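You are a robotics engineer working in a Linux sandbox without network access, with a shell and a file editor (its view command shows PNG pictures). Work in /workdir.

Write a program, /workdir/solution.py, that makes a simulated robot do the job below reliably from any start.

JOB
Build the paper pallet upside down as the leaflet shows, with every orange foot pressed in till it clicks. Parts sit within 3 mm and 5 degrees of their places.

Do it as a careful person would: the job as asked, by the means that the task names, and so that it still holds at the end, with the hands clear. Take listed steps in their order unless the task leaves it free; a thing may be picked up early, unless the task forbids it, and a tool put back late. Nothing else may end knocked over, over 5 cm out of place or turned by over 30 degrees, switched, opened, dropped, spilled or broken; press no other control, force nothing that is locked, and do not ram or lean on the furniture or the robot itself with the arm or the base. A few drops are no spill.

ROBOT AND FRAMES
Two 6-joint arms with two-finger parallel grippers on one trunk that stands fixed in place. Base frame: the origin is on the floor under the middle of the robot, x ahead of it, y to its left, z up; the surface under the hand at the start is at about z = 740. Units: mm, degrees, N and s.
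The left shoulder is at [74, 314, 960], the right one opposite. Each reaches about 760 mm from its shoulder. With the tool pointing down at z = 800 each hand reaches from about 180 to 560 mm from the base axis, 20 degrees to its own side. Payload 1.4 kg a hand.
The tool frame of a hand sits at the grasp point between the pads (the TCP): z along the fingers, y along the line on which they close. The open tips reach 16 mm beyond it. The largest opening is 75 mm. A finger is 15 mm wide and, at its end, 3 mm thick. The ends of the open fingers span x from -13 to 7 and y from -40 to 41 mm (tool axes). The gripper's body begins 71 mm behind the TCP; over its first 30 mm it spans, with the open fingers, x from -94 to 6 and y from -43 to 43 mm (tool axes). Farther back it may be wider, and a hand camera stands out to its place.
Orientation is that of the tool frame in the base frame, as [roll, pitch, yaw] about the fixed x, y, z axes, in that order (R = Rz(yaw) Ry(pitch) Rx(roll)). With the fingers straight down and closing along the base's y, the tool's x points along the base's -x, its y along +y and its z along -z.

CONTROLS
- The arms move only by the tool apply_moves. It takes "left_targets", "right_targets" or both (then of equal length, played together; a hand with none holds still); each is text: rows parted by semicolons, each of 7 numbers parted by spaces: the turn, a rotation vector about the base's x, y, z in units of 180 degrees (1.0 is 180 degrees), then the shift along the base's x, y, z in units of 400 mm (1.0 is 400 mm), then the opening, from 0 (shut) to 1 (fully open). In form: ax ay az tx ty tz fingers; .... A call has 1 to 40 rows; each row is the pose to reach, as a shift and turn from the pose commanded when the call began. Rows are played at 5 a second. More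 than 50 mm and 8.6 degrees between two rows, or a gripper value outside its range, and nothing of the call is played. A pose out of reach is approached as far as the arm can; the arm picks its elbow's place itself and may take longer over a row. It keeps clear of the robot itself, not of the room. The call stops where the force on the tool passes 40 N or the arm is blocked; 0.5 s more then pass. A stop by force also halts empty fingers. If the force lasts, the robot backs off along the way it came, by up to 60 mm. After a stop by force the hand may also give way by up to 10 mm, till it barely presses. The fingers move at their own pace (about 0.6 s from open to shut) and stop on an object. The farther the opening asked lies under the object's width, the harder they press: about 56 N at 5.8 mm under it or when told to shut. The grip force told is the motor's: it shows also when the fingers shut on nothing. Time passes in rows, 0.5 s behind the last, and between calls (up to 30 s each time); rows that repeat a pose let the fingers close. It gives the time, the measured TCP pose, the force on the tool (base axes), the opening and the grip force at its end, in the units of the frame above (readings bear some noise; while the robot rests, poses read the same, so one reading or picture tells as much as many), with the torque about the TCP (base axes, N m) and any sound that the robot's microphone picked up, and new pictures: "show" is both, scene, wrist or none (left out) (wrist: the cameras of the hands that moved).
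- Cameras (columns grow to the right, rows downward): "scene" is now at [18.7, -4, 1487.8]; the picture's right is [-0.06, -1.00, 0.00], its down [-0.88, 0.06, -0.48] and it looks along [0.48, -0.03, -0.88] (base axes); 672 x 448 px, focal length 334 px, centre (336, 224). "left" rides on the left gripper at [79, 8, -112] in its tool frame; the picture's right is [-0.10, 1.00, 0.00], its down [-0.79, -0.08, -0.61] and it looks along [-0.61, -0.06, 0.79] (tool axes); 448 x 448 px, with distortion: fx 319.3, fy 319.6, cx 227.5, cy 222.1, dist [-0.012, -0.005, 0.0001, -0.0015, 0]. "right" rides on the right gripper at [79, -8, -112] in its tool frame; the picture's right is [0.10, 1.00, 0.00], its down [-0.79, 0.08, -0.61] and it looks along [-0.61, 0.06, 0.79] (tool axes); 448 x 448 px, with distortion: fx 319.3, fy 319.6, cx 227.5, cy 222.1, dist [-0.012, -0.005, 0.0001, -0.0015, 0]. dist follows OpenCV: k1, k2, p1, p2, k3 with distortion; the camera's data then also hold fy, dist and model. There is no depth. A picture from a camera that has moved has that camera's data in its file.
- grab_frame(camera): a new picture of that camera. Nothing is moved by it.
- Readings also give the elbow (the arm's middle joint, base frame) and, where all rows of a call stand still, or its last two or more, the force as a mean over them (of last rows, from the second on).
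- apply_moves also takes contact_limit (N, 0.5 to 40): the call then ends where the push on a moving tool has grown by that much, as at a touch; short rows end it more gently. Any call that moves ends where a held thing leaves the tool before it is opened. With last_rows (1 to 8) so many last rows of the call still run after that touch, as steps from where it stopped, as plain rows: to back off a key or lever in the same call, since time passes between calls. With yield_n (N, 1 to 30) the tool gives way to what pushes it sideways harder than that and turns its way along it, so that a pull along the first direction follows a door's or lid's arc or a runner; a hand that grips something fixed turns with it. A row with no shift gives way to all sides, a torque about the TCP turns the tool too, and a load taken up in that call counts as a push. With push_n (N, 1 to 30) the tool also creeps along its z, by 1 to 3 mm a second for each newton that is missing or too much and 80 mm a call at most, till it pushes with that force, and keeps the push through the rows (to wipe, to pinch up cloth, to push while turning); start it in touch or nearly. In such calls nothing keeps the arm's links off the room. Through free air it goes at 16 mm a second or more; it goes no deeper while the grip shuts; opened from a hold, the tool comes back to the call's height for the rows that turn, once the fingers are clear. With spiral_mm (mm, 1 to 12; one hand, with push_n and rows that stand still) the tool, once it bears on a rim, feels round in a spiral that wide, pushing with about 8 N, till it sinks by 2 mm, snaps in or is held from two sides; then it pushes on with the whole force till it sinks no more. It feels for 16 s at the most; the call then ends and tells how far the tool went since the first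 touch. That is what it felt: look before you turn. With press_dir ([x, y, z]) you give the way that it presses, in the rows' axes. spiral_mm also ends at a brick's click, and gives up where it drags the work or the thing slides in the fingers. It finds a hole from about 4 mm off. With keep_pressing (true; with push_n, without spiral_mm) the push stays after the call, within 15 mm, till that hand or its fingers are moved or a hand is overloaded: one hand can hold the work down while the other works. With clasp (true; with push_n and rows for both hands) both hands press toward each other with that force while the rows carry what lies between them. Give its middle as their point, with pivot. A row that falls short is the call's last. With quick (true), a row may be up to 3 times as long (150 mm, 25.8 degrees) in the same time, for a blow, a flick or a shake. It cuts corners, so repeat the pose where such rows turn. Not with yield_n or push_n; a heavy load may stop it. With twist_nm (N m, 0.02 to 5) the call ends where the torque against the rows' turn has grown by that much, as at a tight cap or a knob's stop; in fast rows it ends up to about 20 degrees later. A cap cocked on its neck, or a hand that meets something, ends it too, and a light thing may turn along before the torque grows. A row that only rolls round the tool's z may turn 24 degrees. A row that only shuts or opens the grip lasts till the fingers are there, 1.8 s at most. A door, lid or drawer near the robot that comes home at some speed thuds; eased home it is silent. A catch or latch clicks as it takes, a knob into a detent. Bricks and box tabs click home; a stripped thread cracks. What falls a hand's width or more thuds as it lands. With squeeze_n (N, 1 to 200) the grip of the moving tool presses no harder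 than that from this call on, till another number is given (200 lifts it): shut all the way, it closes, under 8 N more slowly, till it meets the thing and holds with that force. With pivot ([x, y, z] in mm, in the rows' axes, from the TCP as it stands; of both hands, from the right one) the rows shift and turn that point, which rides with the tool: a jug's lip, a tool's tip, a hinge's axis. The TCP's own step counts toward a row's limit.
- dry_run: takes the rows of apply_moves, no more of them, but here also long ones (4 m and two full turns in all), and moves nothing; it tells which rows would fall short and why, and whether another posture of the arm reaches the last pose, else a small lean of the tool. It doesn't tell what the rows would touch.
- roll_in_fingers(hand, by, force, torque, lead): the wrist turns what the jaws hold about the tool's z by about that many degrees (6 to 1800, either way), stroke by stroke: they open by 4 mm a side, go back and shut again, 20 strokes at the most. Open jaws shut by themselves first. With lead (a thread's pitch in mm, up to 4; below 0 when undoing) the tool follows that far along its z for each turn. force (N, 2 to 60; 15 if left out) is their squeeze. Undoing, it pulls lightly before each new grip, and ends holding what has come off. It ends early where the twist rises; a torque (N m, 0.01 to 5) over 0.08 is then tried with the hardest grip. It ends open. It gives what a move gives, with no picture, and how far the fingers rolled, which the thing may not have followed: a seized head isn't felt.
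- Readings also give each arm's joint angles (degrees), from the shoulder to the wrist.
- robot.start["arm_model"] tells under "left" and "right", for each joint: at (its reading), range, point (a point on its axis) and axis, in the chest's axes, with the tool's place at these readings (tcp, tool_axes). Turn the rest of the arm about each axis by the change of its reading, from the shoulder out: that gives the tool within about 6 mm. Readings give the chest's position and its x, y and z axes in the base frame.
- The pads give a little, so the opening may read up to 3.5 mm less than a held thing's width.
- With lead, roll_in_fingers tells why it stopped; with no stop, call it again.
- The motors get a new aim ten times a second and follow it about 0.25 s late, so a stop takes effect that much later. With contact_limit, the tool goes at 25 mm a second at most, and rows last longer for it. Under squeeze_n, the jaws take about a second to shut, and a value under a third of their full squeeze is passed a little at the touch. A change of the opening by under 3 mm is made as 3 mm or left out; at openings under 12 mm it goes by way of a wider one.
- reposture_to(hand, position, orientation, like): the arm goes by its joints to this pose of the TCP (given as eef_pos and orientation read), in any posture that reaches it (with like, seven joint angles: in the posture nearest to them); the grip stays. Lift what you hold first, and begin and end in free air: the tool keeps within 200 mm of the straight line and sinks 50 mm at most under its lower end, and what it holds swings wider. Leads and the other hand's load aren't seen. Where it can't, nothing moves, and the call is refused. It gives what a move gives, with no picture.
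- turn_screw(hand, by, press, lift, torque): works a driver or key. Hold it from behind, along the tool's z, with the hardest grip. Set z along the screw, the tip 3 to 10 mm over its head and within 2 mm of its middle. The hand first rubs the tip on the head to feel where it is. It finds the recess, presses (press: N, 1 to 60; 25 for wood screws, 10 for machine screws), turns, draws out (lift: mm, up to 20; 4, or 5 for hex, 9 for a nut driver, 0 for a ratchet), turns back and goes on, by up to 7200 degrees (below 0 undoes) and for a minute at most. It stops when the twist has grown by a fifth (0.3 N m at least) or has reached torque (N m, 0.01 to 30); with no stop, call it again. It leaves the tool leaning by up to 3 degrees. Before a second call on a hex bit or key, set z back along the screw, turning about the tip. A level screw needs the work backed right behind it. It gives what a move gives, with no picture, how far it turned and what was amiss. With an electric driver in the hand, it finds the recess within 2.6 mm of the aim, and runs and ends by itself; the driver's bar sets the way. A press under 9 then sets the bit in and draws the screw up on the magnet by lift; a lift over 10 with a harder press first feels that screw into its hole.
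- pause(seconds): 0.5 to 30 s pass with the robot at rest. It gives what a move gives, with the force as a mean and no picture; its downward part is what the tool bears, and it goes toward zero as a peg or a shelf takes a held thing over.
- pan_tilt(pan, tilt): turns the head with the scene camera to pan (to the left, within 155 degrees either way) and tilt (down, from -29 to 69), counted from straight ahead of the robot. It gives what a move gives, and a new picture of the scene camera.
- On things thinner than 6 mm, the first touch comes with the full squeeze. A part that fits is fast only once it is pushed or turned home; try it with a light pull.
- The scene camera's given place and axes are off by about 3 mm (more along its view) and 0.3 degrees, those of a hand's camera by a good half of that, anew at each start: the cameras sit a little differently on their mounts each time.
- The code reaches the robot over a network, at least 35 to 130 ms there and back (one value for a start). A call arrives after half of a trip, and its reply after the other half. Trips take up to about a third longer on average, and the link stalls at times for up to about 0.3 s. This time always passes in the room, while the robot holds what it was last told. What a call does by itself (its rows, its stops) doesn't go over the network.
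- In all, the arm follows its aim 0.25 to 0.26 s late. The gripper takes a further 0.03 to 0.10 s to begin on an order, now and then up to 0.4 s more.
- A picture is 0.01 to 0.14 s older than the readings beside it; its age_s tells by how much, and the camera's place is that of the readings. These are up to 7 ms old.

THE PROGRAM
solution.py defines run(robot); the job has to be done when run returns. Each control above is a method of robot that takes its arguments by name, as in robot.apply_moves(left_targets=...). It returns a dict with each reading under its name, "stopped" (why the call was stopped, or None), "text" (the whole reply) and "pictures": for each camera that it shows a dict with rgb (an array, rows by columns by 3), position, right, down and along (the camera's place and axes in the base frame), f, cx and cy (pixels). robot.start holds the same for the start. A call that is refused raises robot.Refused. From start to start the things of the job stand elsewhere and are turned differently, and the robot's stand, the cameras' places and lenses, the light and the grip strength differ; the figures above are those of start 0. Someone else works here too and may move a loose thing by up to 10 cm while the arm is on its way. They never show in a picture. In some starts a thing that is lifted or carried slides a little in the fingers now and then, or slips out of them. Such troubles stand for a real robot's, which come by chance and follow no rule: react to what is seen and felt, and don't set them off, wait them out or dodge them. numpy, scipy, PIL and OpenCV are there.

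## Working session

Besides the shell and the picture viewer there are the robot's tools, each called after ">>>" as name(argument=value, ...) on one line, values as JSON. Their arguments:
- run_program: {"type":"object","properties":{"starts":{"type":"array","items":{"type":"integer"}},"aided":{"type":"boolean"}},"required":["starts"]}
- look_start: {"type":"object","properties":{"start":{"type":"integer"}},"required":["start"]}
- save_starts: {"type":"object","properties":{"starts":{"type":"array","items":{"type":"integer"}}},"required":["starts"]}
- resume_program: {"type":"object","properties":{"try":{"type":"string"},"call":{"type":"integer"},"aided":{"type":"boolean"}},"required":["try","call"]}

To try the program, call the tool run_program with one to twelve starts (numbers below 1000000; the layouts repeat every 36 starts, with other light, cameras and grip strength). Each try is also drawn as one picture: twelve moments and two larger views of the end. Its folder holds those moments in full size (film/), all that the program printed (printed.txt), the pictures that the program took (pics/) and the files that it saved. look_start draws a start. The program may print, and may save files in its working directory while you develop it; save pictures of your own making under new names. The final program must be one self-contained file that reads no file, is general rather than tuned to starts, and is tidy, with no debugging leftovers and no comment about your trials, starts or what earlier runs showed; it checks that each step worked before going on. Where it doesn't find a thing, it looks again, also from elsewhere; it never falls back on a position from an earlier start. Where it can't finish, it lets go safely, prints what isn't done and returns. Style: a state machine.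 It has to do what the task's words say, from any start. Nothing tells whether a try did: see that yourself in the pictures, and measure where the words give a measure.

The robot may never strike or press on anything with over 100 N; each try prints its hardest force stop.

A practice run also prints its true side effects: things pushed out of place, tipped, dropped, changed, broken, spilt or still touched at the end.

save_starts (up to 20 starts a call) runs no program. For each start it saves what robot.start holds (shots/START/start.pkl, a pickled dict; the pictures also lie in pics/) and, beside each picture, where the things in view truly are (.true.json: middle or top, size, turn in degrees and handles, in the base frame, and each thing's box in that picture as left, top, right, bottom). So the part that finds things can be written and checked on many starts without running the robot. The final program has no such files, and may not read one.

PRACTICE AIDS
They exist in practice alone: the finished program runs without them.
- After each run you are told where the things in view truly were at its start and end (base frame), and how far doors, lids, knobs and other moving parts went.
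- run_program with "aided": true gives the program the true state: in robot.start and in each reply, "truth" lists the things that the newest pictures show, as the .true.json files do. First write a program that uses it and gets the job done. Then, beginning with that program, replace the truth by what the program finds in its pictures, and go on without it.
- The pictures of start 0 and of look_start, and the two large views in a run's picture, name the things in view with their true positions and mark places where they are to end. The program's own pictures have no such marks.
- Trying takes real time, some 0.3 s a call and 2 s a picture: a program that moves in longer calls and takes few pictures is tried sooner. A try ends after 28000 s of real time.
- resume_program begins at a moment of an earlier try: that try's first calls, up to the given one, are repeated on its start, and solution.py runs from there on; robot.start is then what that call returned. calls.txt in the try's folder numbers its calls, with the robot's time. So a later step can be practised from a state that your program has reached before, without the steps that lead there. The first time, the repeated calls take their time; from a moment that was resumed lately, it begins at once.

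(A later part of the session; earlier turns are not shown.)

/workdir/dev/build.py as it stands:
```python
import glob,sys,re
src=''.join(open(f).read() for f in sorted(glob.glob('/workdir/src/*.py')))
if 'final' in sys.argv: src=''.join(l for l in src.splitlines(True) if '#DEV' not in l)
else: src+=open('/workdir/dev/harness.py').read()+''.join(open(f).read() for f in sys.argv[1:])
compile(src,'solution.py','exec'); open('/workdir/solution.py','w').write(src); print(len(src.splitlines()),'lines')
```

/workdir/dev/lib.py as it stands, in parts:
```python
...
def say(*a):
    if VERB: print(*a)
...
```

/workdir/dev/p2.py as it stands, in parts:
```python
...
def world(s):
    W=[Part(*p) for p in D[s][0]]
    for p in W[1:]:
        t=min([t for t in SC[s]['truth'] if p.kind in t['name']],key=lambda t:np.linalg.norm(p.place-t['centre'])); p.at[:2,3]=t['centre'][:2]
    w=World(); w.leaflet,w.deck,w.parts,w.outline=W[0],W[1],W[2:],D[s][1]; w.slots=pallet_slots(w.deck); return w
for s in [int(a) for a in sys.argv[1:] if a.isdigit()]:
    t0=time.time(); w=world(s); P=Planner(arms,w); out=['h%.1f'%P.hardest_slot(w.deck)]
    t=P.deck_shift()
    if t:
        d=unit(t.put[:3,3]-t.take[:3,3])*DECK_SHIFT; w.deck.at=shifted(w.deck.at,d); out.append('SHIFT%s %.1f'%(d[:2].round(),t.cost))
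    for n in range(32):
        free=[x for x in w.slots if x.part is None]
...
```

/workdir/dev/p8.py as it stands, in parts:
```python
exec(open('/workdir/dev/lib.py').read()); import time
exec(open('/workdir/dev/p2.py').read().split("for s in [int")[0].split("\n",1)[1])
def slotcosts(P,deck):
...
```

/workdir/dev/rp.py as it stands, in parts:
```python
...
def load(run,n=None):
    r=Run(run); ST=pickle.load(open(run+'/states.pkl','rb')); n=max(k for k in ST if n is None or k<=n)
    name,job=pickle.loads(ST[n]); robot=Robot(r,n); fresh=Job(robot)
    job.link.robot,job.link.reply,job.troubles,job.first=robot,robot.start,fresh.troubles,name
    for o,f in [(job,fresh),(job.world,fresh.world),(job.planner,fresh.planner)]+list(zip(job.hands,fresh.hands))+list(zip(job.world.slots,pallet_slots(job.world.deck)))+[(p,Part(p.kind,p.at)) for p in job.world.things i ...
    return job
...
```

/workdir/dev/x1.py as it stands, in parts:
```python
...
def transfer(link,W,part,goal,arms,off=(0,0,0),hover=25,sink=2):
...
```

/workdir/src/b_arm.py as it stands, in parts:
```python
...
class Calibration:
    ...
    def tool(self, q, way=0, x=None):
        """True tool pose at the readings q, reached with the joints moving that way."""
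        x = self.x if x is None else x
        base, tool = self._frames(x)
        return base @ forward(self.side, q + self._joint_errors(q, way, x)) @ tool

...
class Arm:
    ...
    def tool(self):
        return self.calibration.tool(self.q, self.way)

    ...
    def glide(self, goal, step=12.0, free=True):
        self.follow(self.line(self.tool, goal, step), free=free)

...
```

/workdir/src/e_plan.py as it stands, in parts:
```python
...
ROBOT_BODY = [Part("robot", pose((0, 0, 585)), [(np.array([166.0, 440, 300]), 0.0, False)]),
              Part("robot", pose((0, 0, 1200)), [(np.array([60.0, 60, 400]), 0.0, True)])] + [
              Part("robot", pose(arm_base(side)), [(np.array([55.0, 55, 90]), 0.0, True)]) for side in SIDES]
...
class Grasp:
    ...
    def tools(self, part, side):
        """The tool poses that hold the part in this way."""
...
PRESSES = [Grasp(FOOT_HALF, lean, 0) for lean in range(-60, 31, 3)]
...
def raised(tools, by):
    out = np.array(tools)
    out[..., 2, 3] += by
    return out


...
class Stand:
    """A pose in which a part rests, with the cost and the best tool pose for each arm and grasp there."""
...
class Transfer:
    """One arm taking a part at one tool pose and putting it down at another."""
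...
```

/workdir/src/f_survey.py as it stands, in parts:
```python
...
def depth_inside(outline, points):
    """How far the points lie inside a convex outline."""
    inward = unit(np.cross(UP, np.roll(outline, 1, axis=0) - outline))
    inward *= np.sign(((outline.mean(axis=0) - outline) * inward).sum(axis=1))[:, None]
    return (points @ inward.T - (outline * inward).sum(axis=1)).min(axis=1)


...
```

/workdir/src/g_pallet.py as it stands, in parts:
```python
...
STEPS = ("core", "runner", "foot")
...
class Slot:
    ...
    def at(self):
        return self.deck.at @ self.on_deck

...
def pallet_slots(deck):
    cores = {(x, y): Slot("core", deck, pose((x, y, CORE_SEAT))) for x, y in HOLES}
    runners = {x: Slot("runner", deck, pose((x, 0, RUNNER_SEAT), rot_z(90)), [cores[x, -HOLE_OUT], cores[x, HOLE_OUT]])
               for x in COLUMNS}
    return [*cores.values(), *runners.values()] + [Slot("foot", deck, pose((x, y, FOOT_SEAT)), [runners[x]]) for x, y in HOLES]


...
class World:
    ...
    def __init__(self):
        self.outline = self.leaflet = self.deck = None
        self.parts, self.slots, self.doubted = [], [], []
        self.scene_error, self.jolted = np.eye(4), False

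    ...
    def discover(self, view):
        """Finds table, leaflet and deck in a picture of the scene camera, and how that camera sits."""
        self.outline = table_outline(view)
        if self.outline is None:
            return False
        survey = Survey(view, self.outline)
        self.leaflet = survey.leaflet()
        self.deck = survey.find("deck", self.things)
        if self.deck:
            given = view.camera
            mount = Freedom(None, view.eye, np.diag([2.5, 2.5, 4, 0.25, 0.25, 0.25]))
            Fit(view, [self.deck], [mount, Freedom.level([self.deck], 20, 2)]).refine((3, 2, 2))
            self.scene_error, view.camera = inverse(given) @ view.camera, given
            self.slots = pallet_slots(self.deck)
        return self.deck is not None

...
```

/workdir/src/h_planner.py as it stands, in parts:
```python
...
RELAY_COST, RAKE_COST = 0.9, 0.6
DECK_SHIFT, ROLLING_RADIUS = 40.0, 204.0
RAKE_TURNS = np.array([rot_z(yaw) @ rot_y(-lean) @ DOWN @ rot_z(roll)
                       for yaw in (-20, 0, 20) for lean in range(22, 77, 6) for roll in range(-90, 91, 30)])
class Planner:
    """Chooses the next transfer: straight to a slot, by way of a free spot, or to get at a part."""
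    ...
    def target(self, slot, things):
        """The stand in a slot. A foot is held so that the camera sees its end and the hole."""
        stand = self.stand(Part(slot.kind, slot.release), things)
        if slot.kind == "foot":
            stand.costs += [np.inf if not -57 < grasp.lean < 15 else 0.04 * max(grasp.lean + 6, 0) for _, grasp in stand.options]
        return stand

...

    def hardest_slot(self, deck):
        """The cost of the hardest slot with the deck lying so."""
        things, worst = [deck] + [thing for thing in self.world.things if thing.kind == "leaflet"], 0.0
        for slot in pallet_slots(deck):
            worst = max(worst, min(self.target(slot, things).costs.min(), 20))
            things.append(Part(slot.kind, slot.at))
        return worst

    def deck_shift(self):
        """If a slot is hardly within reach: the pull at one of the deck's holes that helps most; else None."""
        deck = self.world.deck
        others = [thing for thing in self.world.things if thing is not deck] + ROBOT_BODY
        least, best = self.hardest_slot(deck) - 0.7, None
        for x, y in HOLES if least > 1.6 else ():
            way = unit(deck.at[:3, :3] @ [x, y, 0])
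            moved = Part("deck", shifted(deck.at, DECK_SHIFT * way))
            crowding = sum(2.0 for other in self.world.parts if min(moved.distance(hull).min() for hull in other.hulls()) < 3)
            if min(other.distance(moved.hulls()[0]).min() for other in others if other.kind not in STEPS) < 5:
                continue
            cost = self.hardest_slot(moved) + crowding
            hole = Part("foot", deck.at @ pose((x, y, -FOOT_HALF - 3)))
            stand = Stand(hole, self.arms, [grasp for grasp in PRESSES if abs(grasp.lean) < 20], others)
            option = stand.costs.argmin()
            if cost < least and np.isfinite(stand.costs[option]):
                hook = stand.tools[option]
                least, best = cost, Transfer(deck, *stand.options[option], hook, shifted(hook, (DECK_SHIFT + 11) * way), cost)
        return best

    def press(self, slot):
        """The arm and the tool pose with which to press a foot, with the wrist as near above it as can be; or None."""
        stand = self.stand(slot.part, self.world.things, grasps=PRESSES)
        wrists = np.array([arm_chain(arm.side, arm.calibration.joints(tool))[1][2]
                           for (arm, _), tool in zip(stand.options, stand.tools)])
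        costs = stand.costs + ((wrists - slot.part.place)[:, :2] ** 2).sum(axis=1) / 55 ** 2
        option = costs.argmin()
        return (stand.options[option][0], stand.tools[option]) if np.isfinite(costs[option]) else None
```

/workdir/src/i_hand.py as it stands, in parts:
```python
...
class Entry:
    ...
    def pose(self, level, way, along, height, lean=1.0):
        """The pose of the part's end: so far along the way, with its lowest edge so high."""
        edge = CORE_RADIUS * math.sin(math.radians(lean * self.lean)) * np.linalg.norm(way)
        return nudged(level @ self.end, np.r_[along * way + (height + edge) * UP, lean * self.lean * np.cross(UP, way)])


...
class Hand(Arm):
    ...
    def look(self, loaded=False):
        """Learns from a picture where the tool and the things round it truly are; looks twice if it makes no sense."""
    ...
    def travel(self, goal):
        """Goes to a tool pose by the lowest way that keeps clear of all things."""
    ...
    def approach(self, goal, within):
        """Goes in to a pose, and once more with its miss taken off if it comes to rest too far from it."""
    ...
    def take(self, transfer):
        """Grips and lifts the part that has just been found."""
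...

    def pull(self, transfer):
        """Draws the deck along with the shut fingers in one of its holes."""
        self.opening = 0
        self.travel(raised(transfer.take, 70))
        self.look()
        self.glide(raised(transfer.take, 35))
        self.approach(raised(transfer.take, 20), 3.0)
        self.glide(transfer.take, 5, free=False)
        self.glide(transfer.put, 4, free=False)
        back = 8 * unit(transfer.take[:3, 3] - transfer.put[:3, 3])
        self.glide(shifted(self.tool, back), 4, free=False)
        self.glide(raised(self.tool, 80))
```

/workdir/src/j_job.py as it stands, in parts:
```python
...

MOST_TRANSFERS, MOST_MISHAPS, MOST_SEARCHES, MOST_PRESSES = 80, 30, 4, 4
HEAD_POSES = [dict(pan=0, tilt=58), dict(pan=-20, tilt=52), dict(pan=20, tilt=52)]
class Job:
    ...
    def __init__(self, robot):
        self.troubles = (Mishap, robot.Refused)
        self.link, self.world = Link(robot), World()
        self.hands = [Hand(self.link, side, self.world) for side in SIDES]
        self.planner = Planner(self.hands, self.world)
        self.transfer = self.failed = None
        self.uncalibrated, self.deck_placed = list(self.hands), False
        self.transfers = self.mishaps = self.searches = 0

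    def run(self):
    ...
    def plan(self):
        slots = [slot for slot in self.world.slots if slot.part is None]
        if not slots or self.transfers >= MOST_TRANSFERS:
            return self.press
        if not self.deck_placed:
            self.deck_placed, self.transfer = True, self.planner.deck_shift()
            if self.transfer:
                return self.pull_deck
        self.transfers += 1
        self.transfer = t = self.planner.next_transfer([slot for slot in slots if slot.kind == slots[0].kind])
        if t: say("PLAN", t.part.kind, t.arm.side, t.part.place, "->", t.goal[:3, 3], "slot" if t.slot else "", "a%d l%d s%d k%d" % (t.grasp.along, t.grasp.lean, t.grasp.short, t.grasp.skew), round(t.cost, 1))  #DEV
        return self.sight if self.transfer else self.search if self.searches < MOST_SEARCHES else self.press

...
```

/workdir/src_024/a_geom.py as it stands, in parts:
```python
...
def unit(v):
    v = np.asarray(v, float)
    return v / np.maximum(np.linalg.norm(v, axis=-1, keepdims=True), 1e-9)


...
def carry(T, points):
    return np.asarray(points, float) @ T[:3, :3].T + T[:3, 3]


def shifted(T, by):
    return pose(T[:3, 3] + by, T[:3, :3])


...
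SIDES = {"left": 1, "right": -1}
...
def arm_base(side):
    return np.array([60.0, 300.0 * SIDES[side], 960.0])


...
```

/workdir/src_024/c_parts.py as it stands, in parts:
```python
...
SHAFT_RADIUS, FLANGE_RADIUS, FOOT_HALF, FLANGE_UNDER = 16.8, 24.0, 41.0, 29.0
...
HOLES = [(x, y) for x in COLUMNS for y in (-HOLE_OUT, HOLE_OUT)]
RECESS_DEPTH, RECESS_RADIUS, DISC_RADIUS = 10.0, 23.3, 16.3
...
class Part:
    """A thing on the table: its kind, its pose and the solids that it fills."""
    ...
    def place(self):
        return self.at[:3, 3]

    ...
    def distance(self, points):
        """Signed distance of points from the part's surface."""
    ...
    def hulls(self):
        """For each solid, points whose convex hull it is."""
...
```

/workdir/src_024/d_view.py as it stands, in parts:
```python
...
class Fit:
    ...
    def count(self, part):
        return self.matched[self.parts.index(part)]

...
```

```bash
cd /workdir && cat dev/ed.py && cat > /tmp/e1.py <<'EOF'
exec(open('dev/ed.py').read())
def rep(f,a,b):
    s=open(f).read(); assert s.count(a)==1,(f,a,s.count(a)); open(f,'w').write(s.replace(a,b))
def rng(f,a,b,new):
    s=open(f).read(); i=s.index(a); j=s.index(b,i) if b else len(s); open(f,'w').write(s[:i]+new+s[j:])
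P='src/h_planner.py'
rep(P,"DECK_SHIFT, ROLLING_RADIUS = 40.0, 204.0\n","ROLLING_RADIUS, EASY_REACH, MOST_DECK_SHIFT = 204.0, 570.0, 41.0\n")
rng(P,"    def hardest_slot(self, deck):","    def press(self, slot):",'''    def hardest_slot(self, deck):
        """The cost of the hardest slot with the deck lying so; far out, the arm also presses weakly."""
        things, worst = [deck] + [thing for thing in self.world.things if thing.kind == "leaflet"], 0.0
        for slot in pallet_slots(deck):
            out = min(np.linalg.norm((slot.at[:3, 3] - arm_base(side))[:2]) for side in SIDES)
            worst = max(worst, min(self.target(slot, things).costs.min(), 20), (out - EASY_REACH) / 20)
            things.append(Part(slot.kind, slot.at))
        return worst

    def deck_pull(self):
        """If a slot is hardly within reach: the short pull at one of the deck's holes that helps most; else None."""
        world, deck = self.world, self.world.deck
        others = [thing for thing in world.things if thing is not deck] + ROBOT_BODY
        least, best = self.hardest_slot(deck) - 0.4, None
        for x, y in HOLES if least > 1.5 else ():
            way, hole = unit(deck.at[:3, :3] @ [x, y, 0]), Part("foot", deck.at @ pose((x, y, -FOOT_HALF - 3)))
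            stand = Stand(hole, self.arms, [grasp for grasp in PRESSES if abs(grasp.lean) < 20], others)
            option = stand.costs.argmin()
            for length in (10, 20, 30, 40) if np.isfinite(stand.costs[option]) else ():
                moved = Part("deck", shifted(deck.at, length * way))
                met = [other for other in others if min(moved.distance(hull).min() for hull in other.hulls()) < 3
                       or other.distance(moved.hulls()[0]).min() < 3]
                if (np.linalg.norm(moved.place - world.deck_found) > MOST_DECK_SHIFT or any(other.kind not in STEPS for other in met)
                        or depth_inside(world.outline, carry(moved.at, np.c_[HOLES, np.zeros(6)])).min() < 10):
                    continue
                cost = self.hardest_slot(moved) + 0.3 * len(met) + 0.05 * stand.costs[option]
                if cost < least:
                    hook = stand.tools[option]
                    least, best = cost, Transfer(deck, *stand.options[option], hook, shifted(hook, length * way), cost, moved.at)
        return best

''')
G='src/g_pallet.py'
rep(G,"self.outline = self.leaflet = self.deck = None","self.outline = self.leaflet = self.deck = self.deck_found = None")
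rep(G,"            self.slots = pallet_slots(self.deck)\n","            self.slots, self.deck_found = pallet_slots(self.deck), self.deck.place.copy()\n")
J='src/j_job.py'
rep(J,"MOST_TRANSFERS, MOST_MISHAPS, MOST_SEARCHES, MOST_PRESSES = 80, 30, 4, 4","MOST_TRANSFERS, MOST_MISHAPS, MOST_SEARCHES, MOST_PULLS, MOST_PRESSES = 80, 30, 4, 4, 4")
rep(J,"""        self.uncalibrated, self.deck_placed = list(self.hands), False
        self.transfers = self.mishaps = self.searches = 0
""","""        self.uncalibrated = list(self.hands)
        self.transfers = self.mishaps = self.searches = self.pulls = 0
""")
rep(J,"""        if not self.deck_placed:
            self.deck_placed, self.transfer = True, self.planner.deck_shift()
            if self.transfer:
""","""        if self.pulls < MOST_PULLS:
            self.transfer = self.planner.deck_pull()
            self.pulls += 1 if self.transfer else MOST_PULLS
            if self.transfer:
                say("PULL", self.transfer.arm.side, self.transfer.take[:3, 3], self.transfer.goal[:3, 3] - self.world.deck.place, round(self.transfer.cost, 1))  #DEV
""")
H='src/i_hand.py'
rng(H,"    def pull(self, transfer):",None,'''    def pull(self, transfer):
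        """Draws the deck along with the shut fingers in one of its holes, making up for what the wrist yields."""
        self.opening = 0
        self.travel(raised(transfer.take, 70))
        self.look()
        self.glide(raised(transfer.take, 35))
        self.approach(raised(transfer.take, 20), 3.0)
        self.glide(transfer.take, 5, free=False)
        way = unit((transfer.put - transfer.take)[:3, 3])
        goal, extra = shifted(transfer.put, (RECESS_RADIUS - 5) * way), 0.0
        for _ in range(3):
            self.glide(shifted(goal, extra * way), 4, free=False)
            short = (goal - self.tool)[:3, 3] @ way
            say("   pulled", short, goal[:3, 3] - self.tool[:3, 3], self.force)  #DEV
            if short < 4:
                break
            extra = min(extra + short, 30)
        self.glide(shifted(self.tool, -8 * way), 4, free=False)
        self.glide(raised(self.tool, 80))
''')
s=open('dev/p2.py').read()
s=s.replace("w.slots=pallet_slots(w.deck); return w","w.slots=pallet_slots(w.deck); w.deck_found=w.deck.place.copy(); return w")
s=s.replace("""    t=P.deck_shift()
    if t:
        d=unit(t.put[:3,3]-t.take[:3,3])*DECK_SHIFT; w.deck.at=shifted(w.deck.at,d); out.append('SHIFT%s %.1f'%(d[:2].round(),t.cost))
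""","""    for k in range(4):
        t=P.deck_pull()
        if not t: break
        d=t.goal[:3,3]-w.deck.place; w.deck.at=t.goal; out.append('SHIFT%s %.1f'%(d[:2].round(),t.cost))
""")
open('dev/p2.py','w').write(s)
EOF
python /tmp/e1.py && cat > dev/p9.py <<'EOF'
exec(open('/workdir/dev/lib.py').read()); import time
exec(open('/workdir/dev/p2.py').read().split("for s in [int")[0].split("\n",1)[1])
for s in range(36):
    w=world(s); P=Planner(arms,w); out=['h%.1f'%P.hardest_slot(w.deck)]; t0=time.time()
    for k in range(4):
        t=P.deck_pull()
        if not t: break
        d=t.goal[:3,3]-w.deck.place; w.deck.at=t.goal; out.append('SHIFT%s %s at %s %.1f h%.1f'%(d[:2].round(),t.arm.side,t.take[:2,3].round(),t.cost,P.hardest_slot(w.deck)))
    if len(out)>1 or float(out[0][1:])>1.3: print(s,'%.0fs'%(time.time()-t0),' '.join(out),flush=True)
EOF
python dev/p9.py
```

```text
def sub(p,old,new,n=1):
    p='/workdir/'+p; s=open(p).read(); assert old in s,(p,old); open(p,'w').write(s.replace(old,new,n))
def between(p,a,b,new):
    p='/workdir/'+p; s=open(p).read(); i=s.index(a); j=s.index(b,i) if b else len(s); open(p,'w').write(s[:i]+new+s[j:])
4 7s h2.0 SHIFT[-40.  -2.] right at [382. -24.] 0.5 h0.5
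8 4s h3.3 SHIFT[-40.   0.] right at [416. -29.] 1.8 h1.5
10 6s h2.6 SHIFT[-22.  33.] left at [398. 177.] 0.9 h0.9
15 7s h20.0 SHIFT[-35.  20.] left at [286.  80.] 1.1 h1.1
16 0s h1.7
17 8s h3.9 SHIFT[-35. -20.] right at [280. -40.] 1.5 h1.5
18 4s h2.2 SHIFT[-40.  -2.] right at [418. -95.] 0.5 h0.5
23 6s h20.0 SHIFT[-34. -21.] right at [ 290. -100.] 1.3 h1.2
24 7s h20.0 SHIFT[-34.  21.] left at [278.  44.] 1.4 h1.4
27 3s h20.0 SHIFT[17. 10.] left at [542.  12.] 0.9 h0.9
```

```bash
cd /workdir && ls runs/024_start17 runs/024_start17/film | head -40; ls runs | tail -14; cat start0/pics/000_scene.json | head -30; ls shots/17 shots/17/pics 2>/dev/null; python -c "
import json;d=json.load(open('shots/17/pics/000_scene.true.json'));print(json.dumps(d)[:2500])"
```

```text
runs/024_start17:
calls.txt
film
film.png
log.txt
notes.pkl
pics
printed.txt
solution.py
states.pkl

runs/024_start17/film:
00_0s.png
01_435s.png
02_752s.png
03_1217s.png
04_1452s.png
05_1751s.png
06_1867s.png
07_2041s.png
08_2158s.png
09_2337s.png
10_2424s.png
11_2457s.png
021_start8
021_start9
024_start10
024_start11
024_start13
024_start16
024_start17
024_start19
024_start20
024_start21
024_start22
024_start3
024_start5
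024_start7
{"position": [18.7, -4.0, 1487.8], "right": [-0.0626, -0.998, 0.0], "down": [-0.8776, 0.0551, -0.4763], "along": [0.4753, -0.0298, -0.8793], "f": 334.1, "cx": 336.0, "cy": 224.0, "age_s": 0.037}shots/17:
pics
start.pkl

shots/17/pics:
000_left.json
000_left.png
000_left.true.json
000_right.json
000_right.png
000_right.true.json
000_scene.json
000_scene.png
000_scene.true.json
{"time_s": 0.0, "things": [{"name": "pallet deck", "centre": [447.0, 53.0, 750.0], "size": [400.0, 300.0, 20.0], "yaw": -5.0, "tilt": 0, "foot_top_z": [740.0, 760.0], "box": [245, 151, 378, 290]}, {"name": "pallet core", "centre": [469.0, 335.0, 770.0], "size": [44.0, 44.0, 60.0], "yaw": -90.0, "tilt": 0, "foot_top_z": [740.0, 800.0], "box": [200, 183, 224, 209]}, {"name": "pallet core", "centre": [223.0, 294.0, 770.0], "size": [44.0, 44.0, 60.0], "yaw": -98.0, "tilt": 0, "foot_top_z": [740.0, 800.0], "box": [194, 275, 223, 301]}, {"name": "pallet core", "centre": [298.0, 533.0, 770.0], "size": [44.0, 44.0, 60.0], "yaw": -16.0, "tilt": 0, "foot_top_z": [740.0, 800.0], "box": [98, 243, 132, 269]}, {"name": "pallet core", "centre": [391.0, 292.0, 770.0], "size": [44.0, 44.0, 60.0], "yaw": -111.0, "tilt": 0, "foot_top_z": [740.0, 800.0], "box": [210, 210, 235, 236]}, {"name": "pallet core", "centre": [521.0, 409.0, 770.0], "size": [44.0, 44.0, 60.0], "yaw": 9.0, "tilt": 0, "foot_top_z": [740.0, 800.0], "box": [175, 167, 201, 193]}, {"name": "pallet core", "centre": [306.0, 307.0, 770.0], "size": [44.0, 44.0, 60.0], "yaw": -62.0, "tilt": 0, "foot_top_z": [740.0, 800.0], "box": [196, 241, 224, 267]}, {"name": "pallet runner", "centre": [466.0, -168.0, 748.0], "size": [58.0, 300.0, 16.0], "yaw": -92.0, "tilt": 0, "foot_top_z": [740.0, 756.0], "box": [390, 181, 417, 259]}, {"name": "pallet runner",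 "centre": [472.0, -332.0, 748.0], "size": [58.0, 300.0, 16.0], "yaw": -81.0, "tilt": 0, "foot_top_z": [740.0, 756.0], "box": [455, 217, 486, 258]}, {"name": "pallet foot", "centre": [337.0, 415.0, 761.0], "size": [48.0, 48.0, 82.0], "yaw": 94.0, "tilt": 84, "foot_top_z": [726.0, 795.0], "box": [157, 225, 187, 261]}, {"name": "pallet foot", "centre": [634.0, 323.0, 761.0], "size": [48.0, 48.0, 82.0], "yaw": 158.0, "tilt": 84, "foot_top_z": [724.0, 797.0], "box": [213, 143, 245, 160]}, {"name": "pallet foot", "centre": [424.0, 551.0, 761.0], "size": [48.0, 48.0, 82.0], "yaw": -75.0, "tilt": 84, "foot_top_z": [725.0, 796.0], "box": [112, 197, 140, 230]}, {"name": "pallet foot", "centre": [648.0, 454.0, 761.0], "size": [48.0, 48.0, 82.0], "yaw": -123.0, "tilt": 84, "foot_top_z": [724.0, 798.0], "box": [172, 130, 199, 161]}, {"name": "pallet foot", "centre": [579.0, 322.0, 761.0], "size": [48.0, 48.0, 82.0], "yaw": -8.0, "tilt": 84, "foot_top_z": [725.0, 796.0], "box": [208, 157, 241, 174]}, {"name": "pallet foot", "centre": [499.0, 482.0, 761.0], "size": [48.0, 48.0, 82.0]
```

View /workdir/runs/024_start17/film.png

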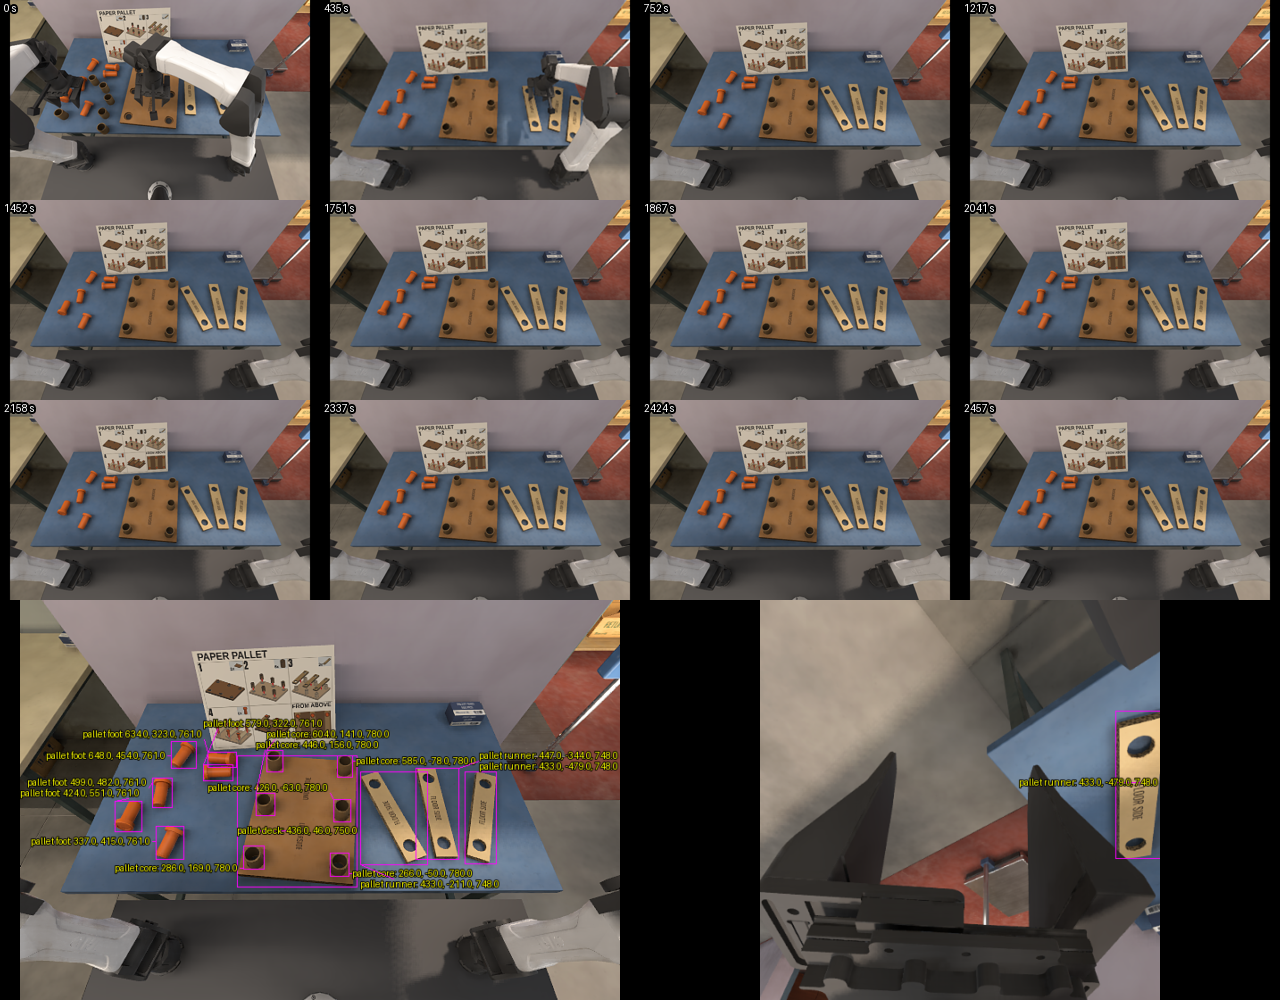

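```bash
cd /workdir && python dev/build.py && python dev/smoke.py runs/021_start9 140 2>&1 | tail -5
```

```text
2344 lines
Trouble: a core is not where it was
Trouble: a core is not where it was
Trouble: a core is not where it was
calls 132 robot s 274.3 real s 16 cpu 19
replayed
```

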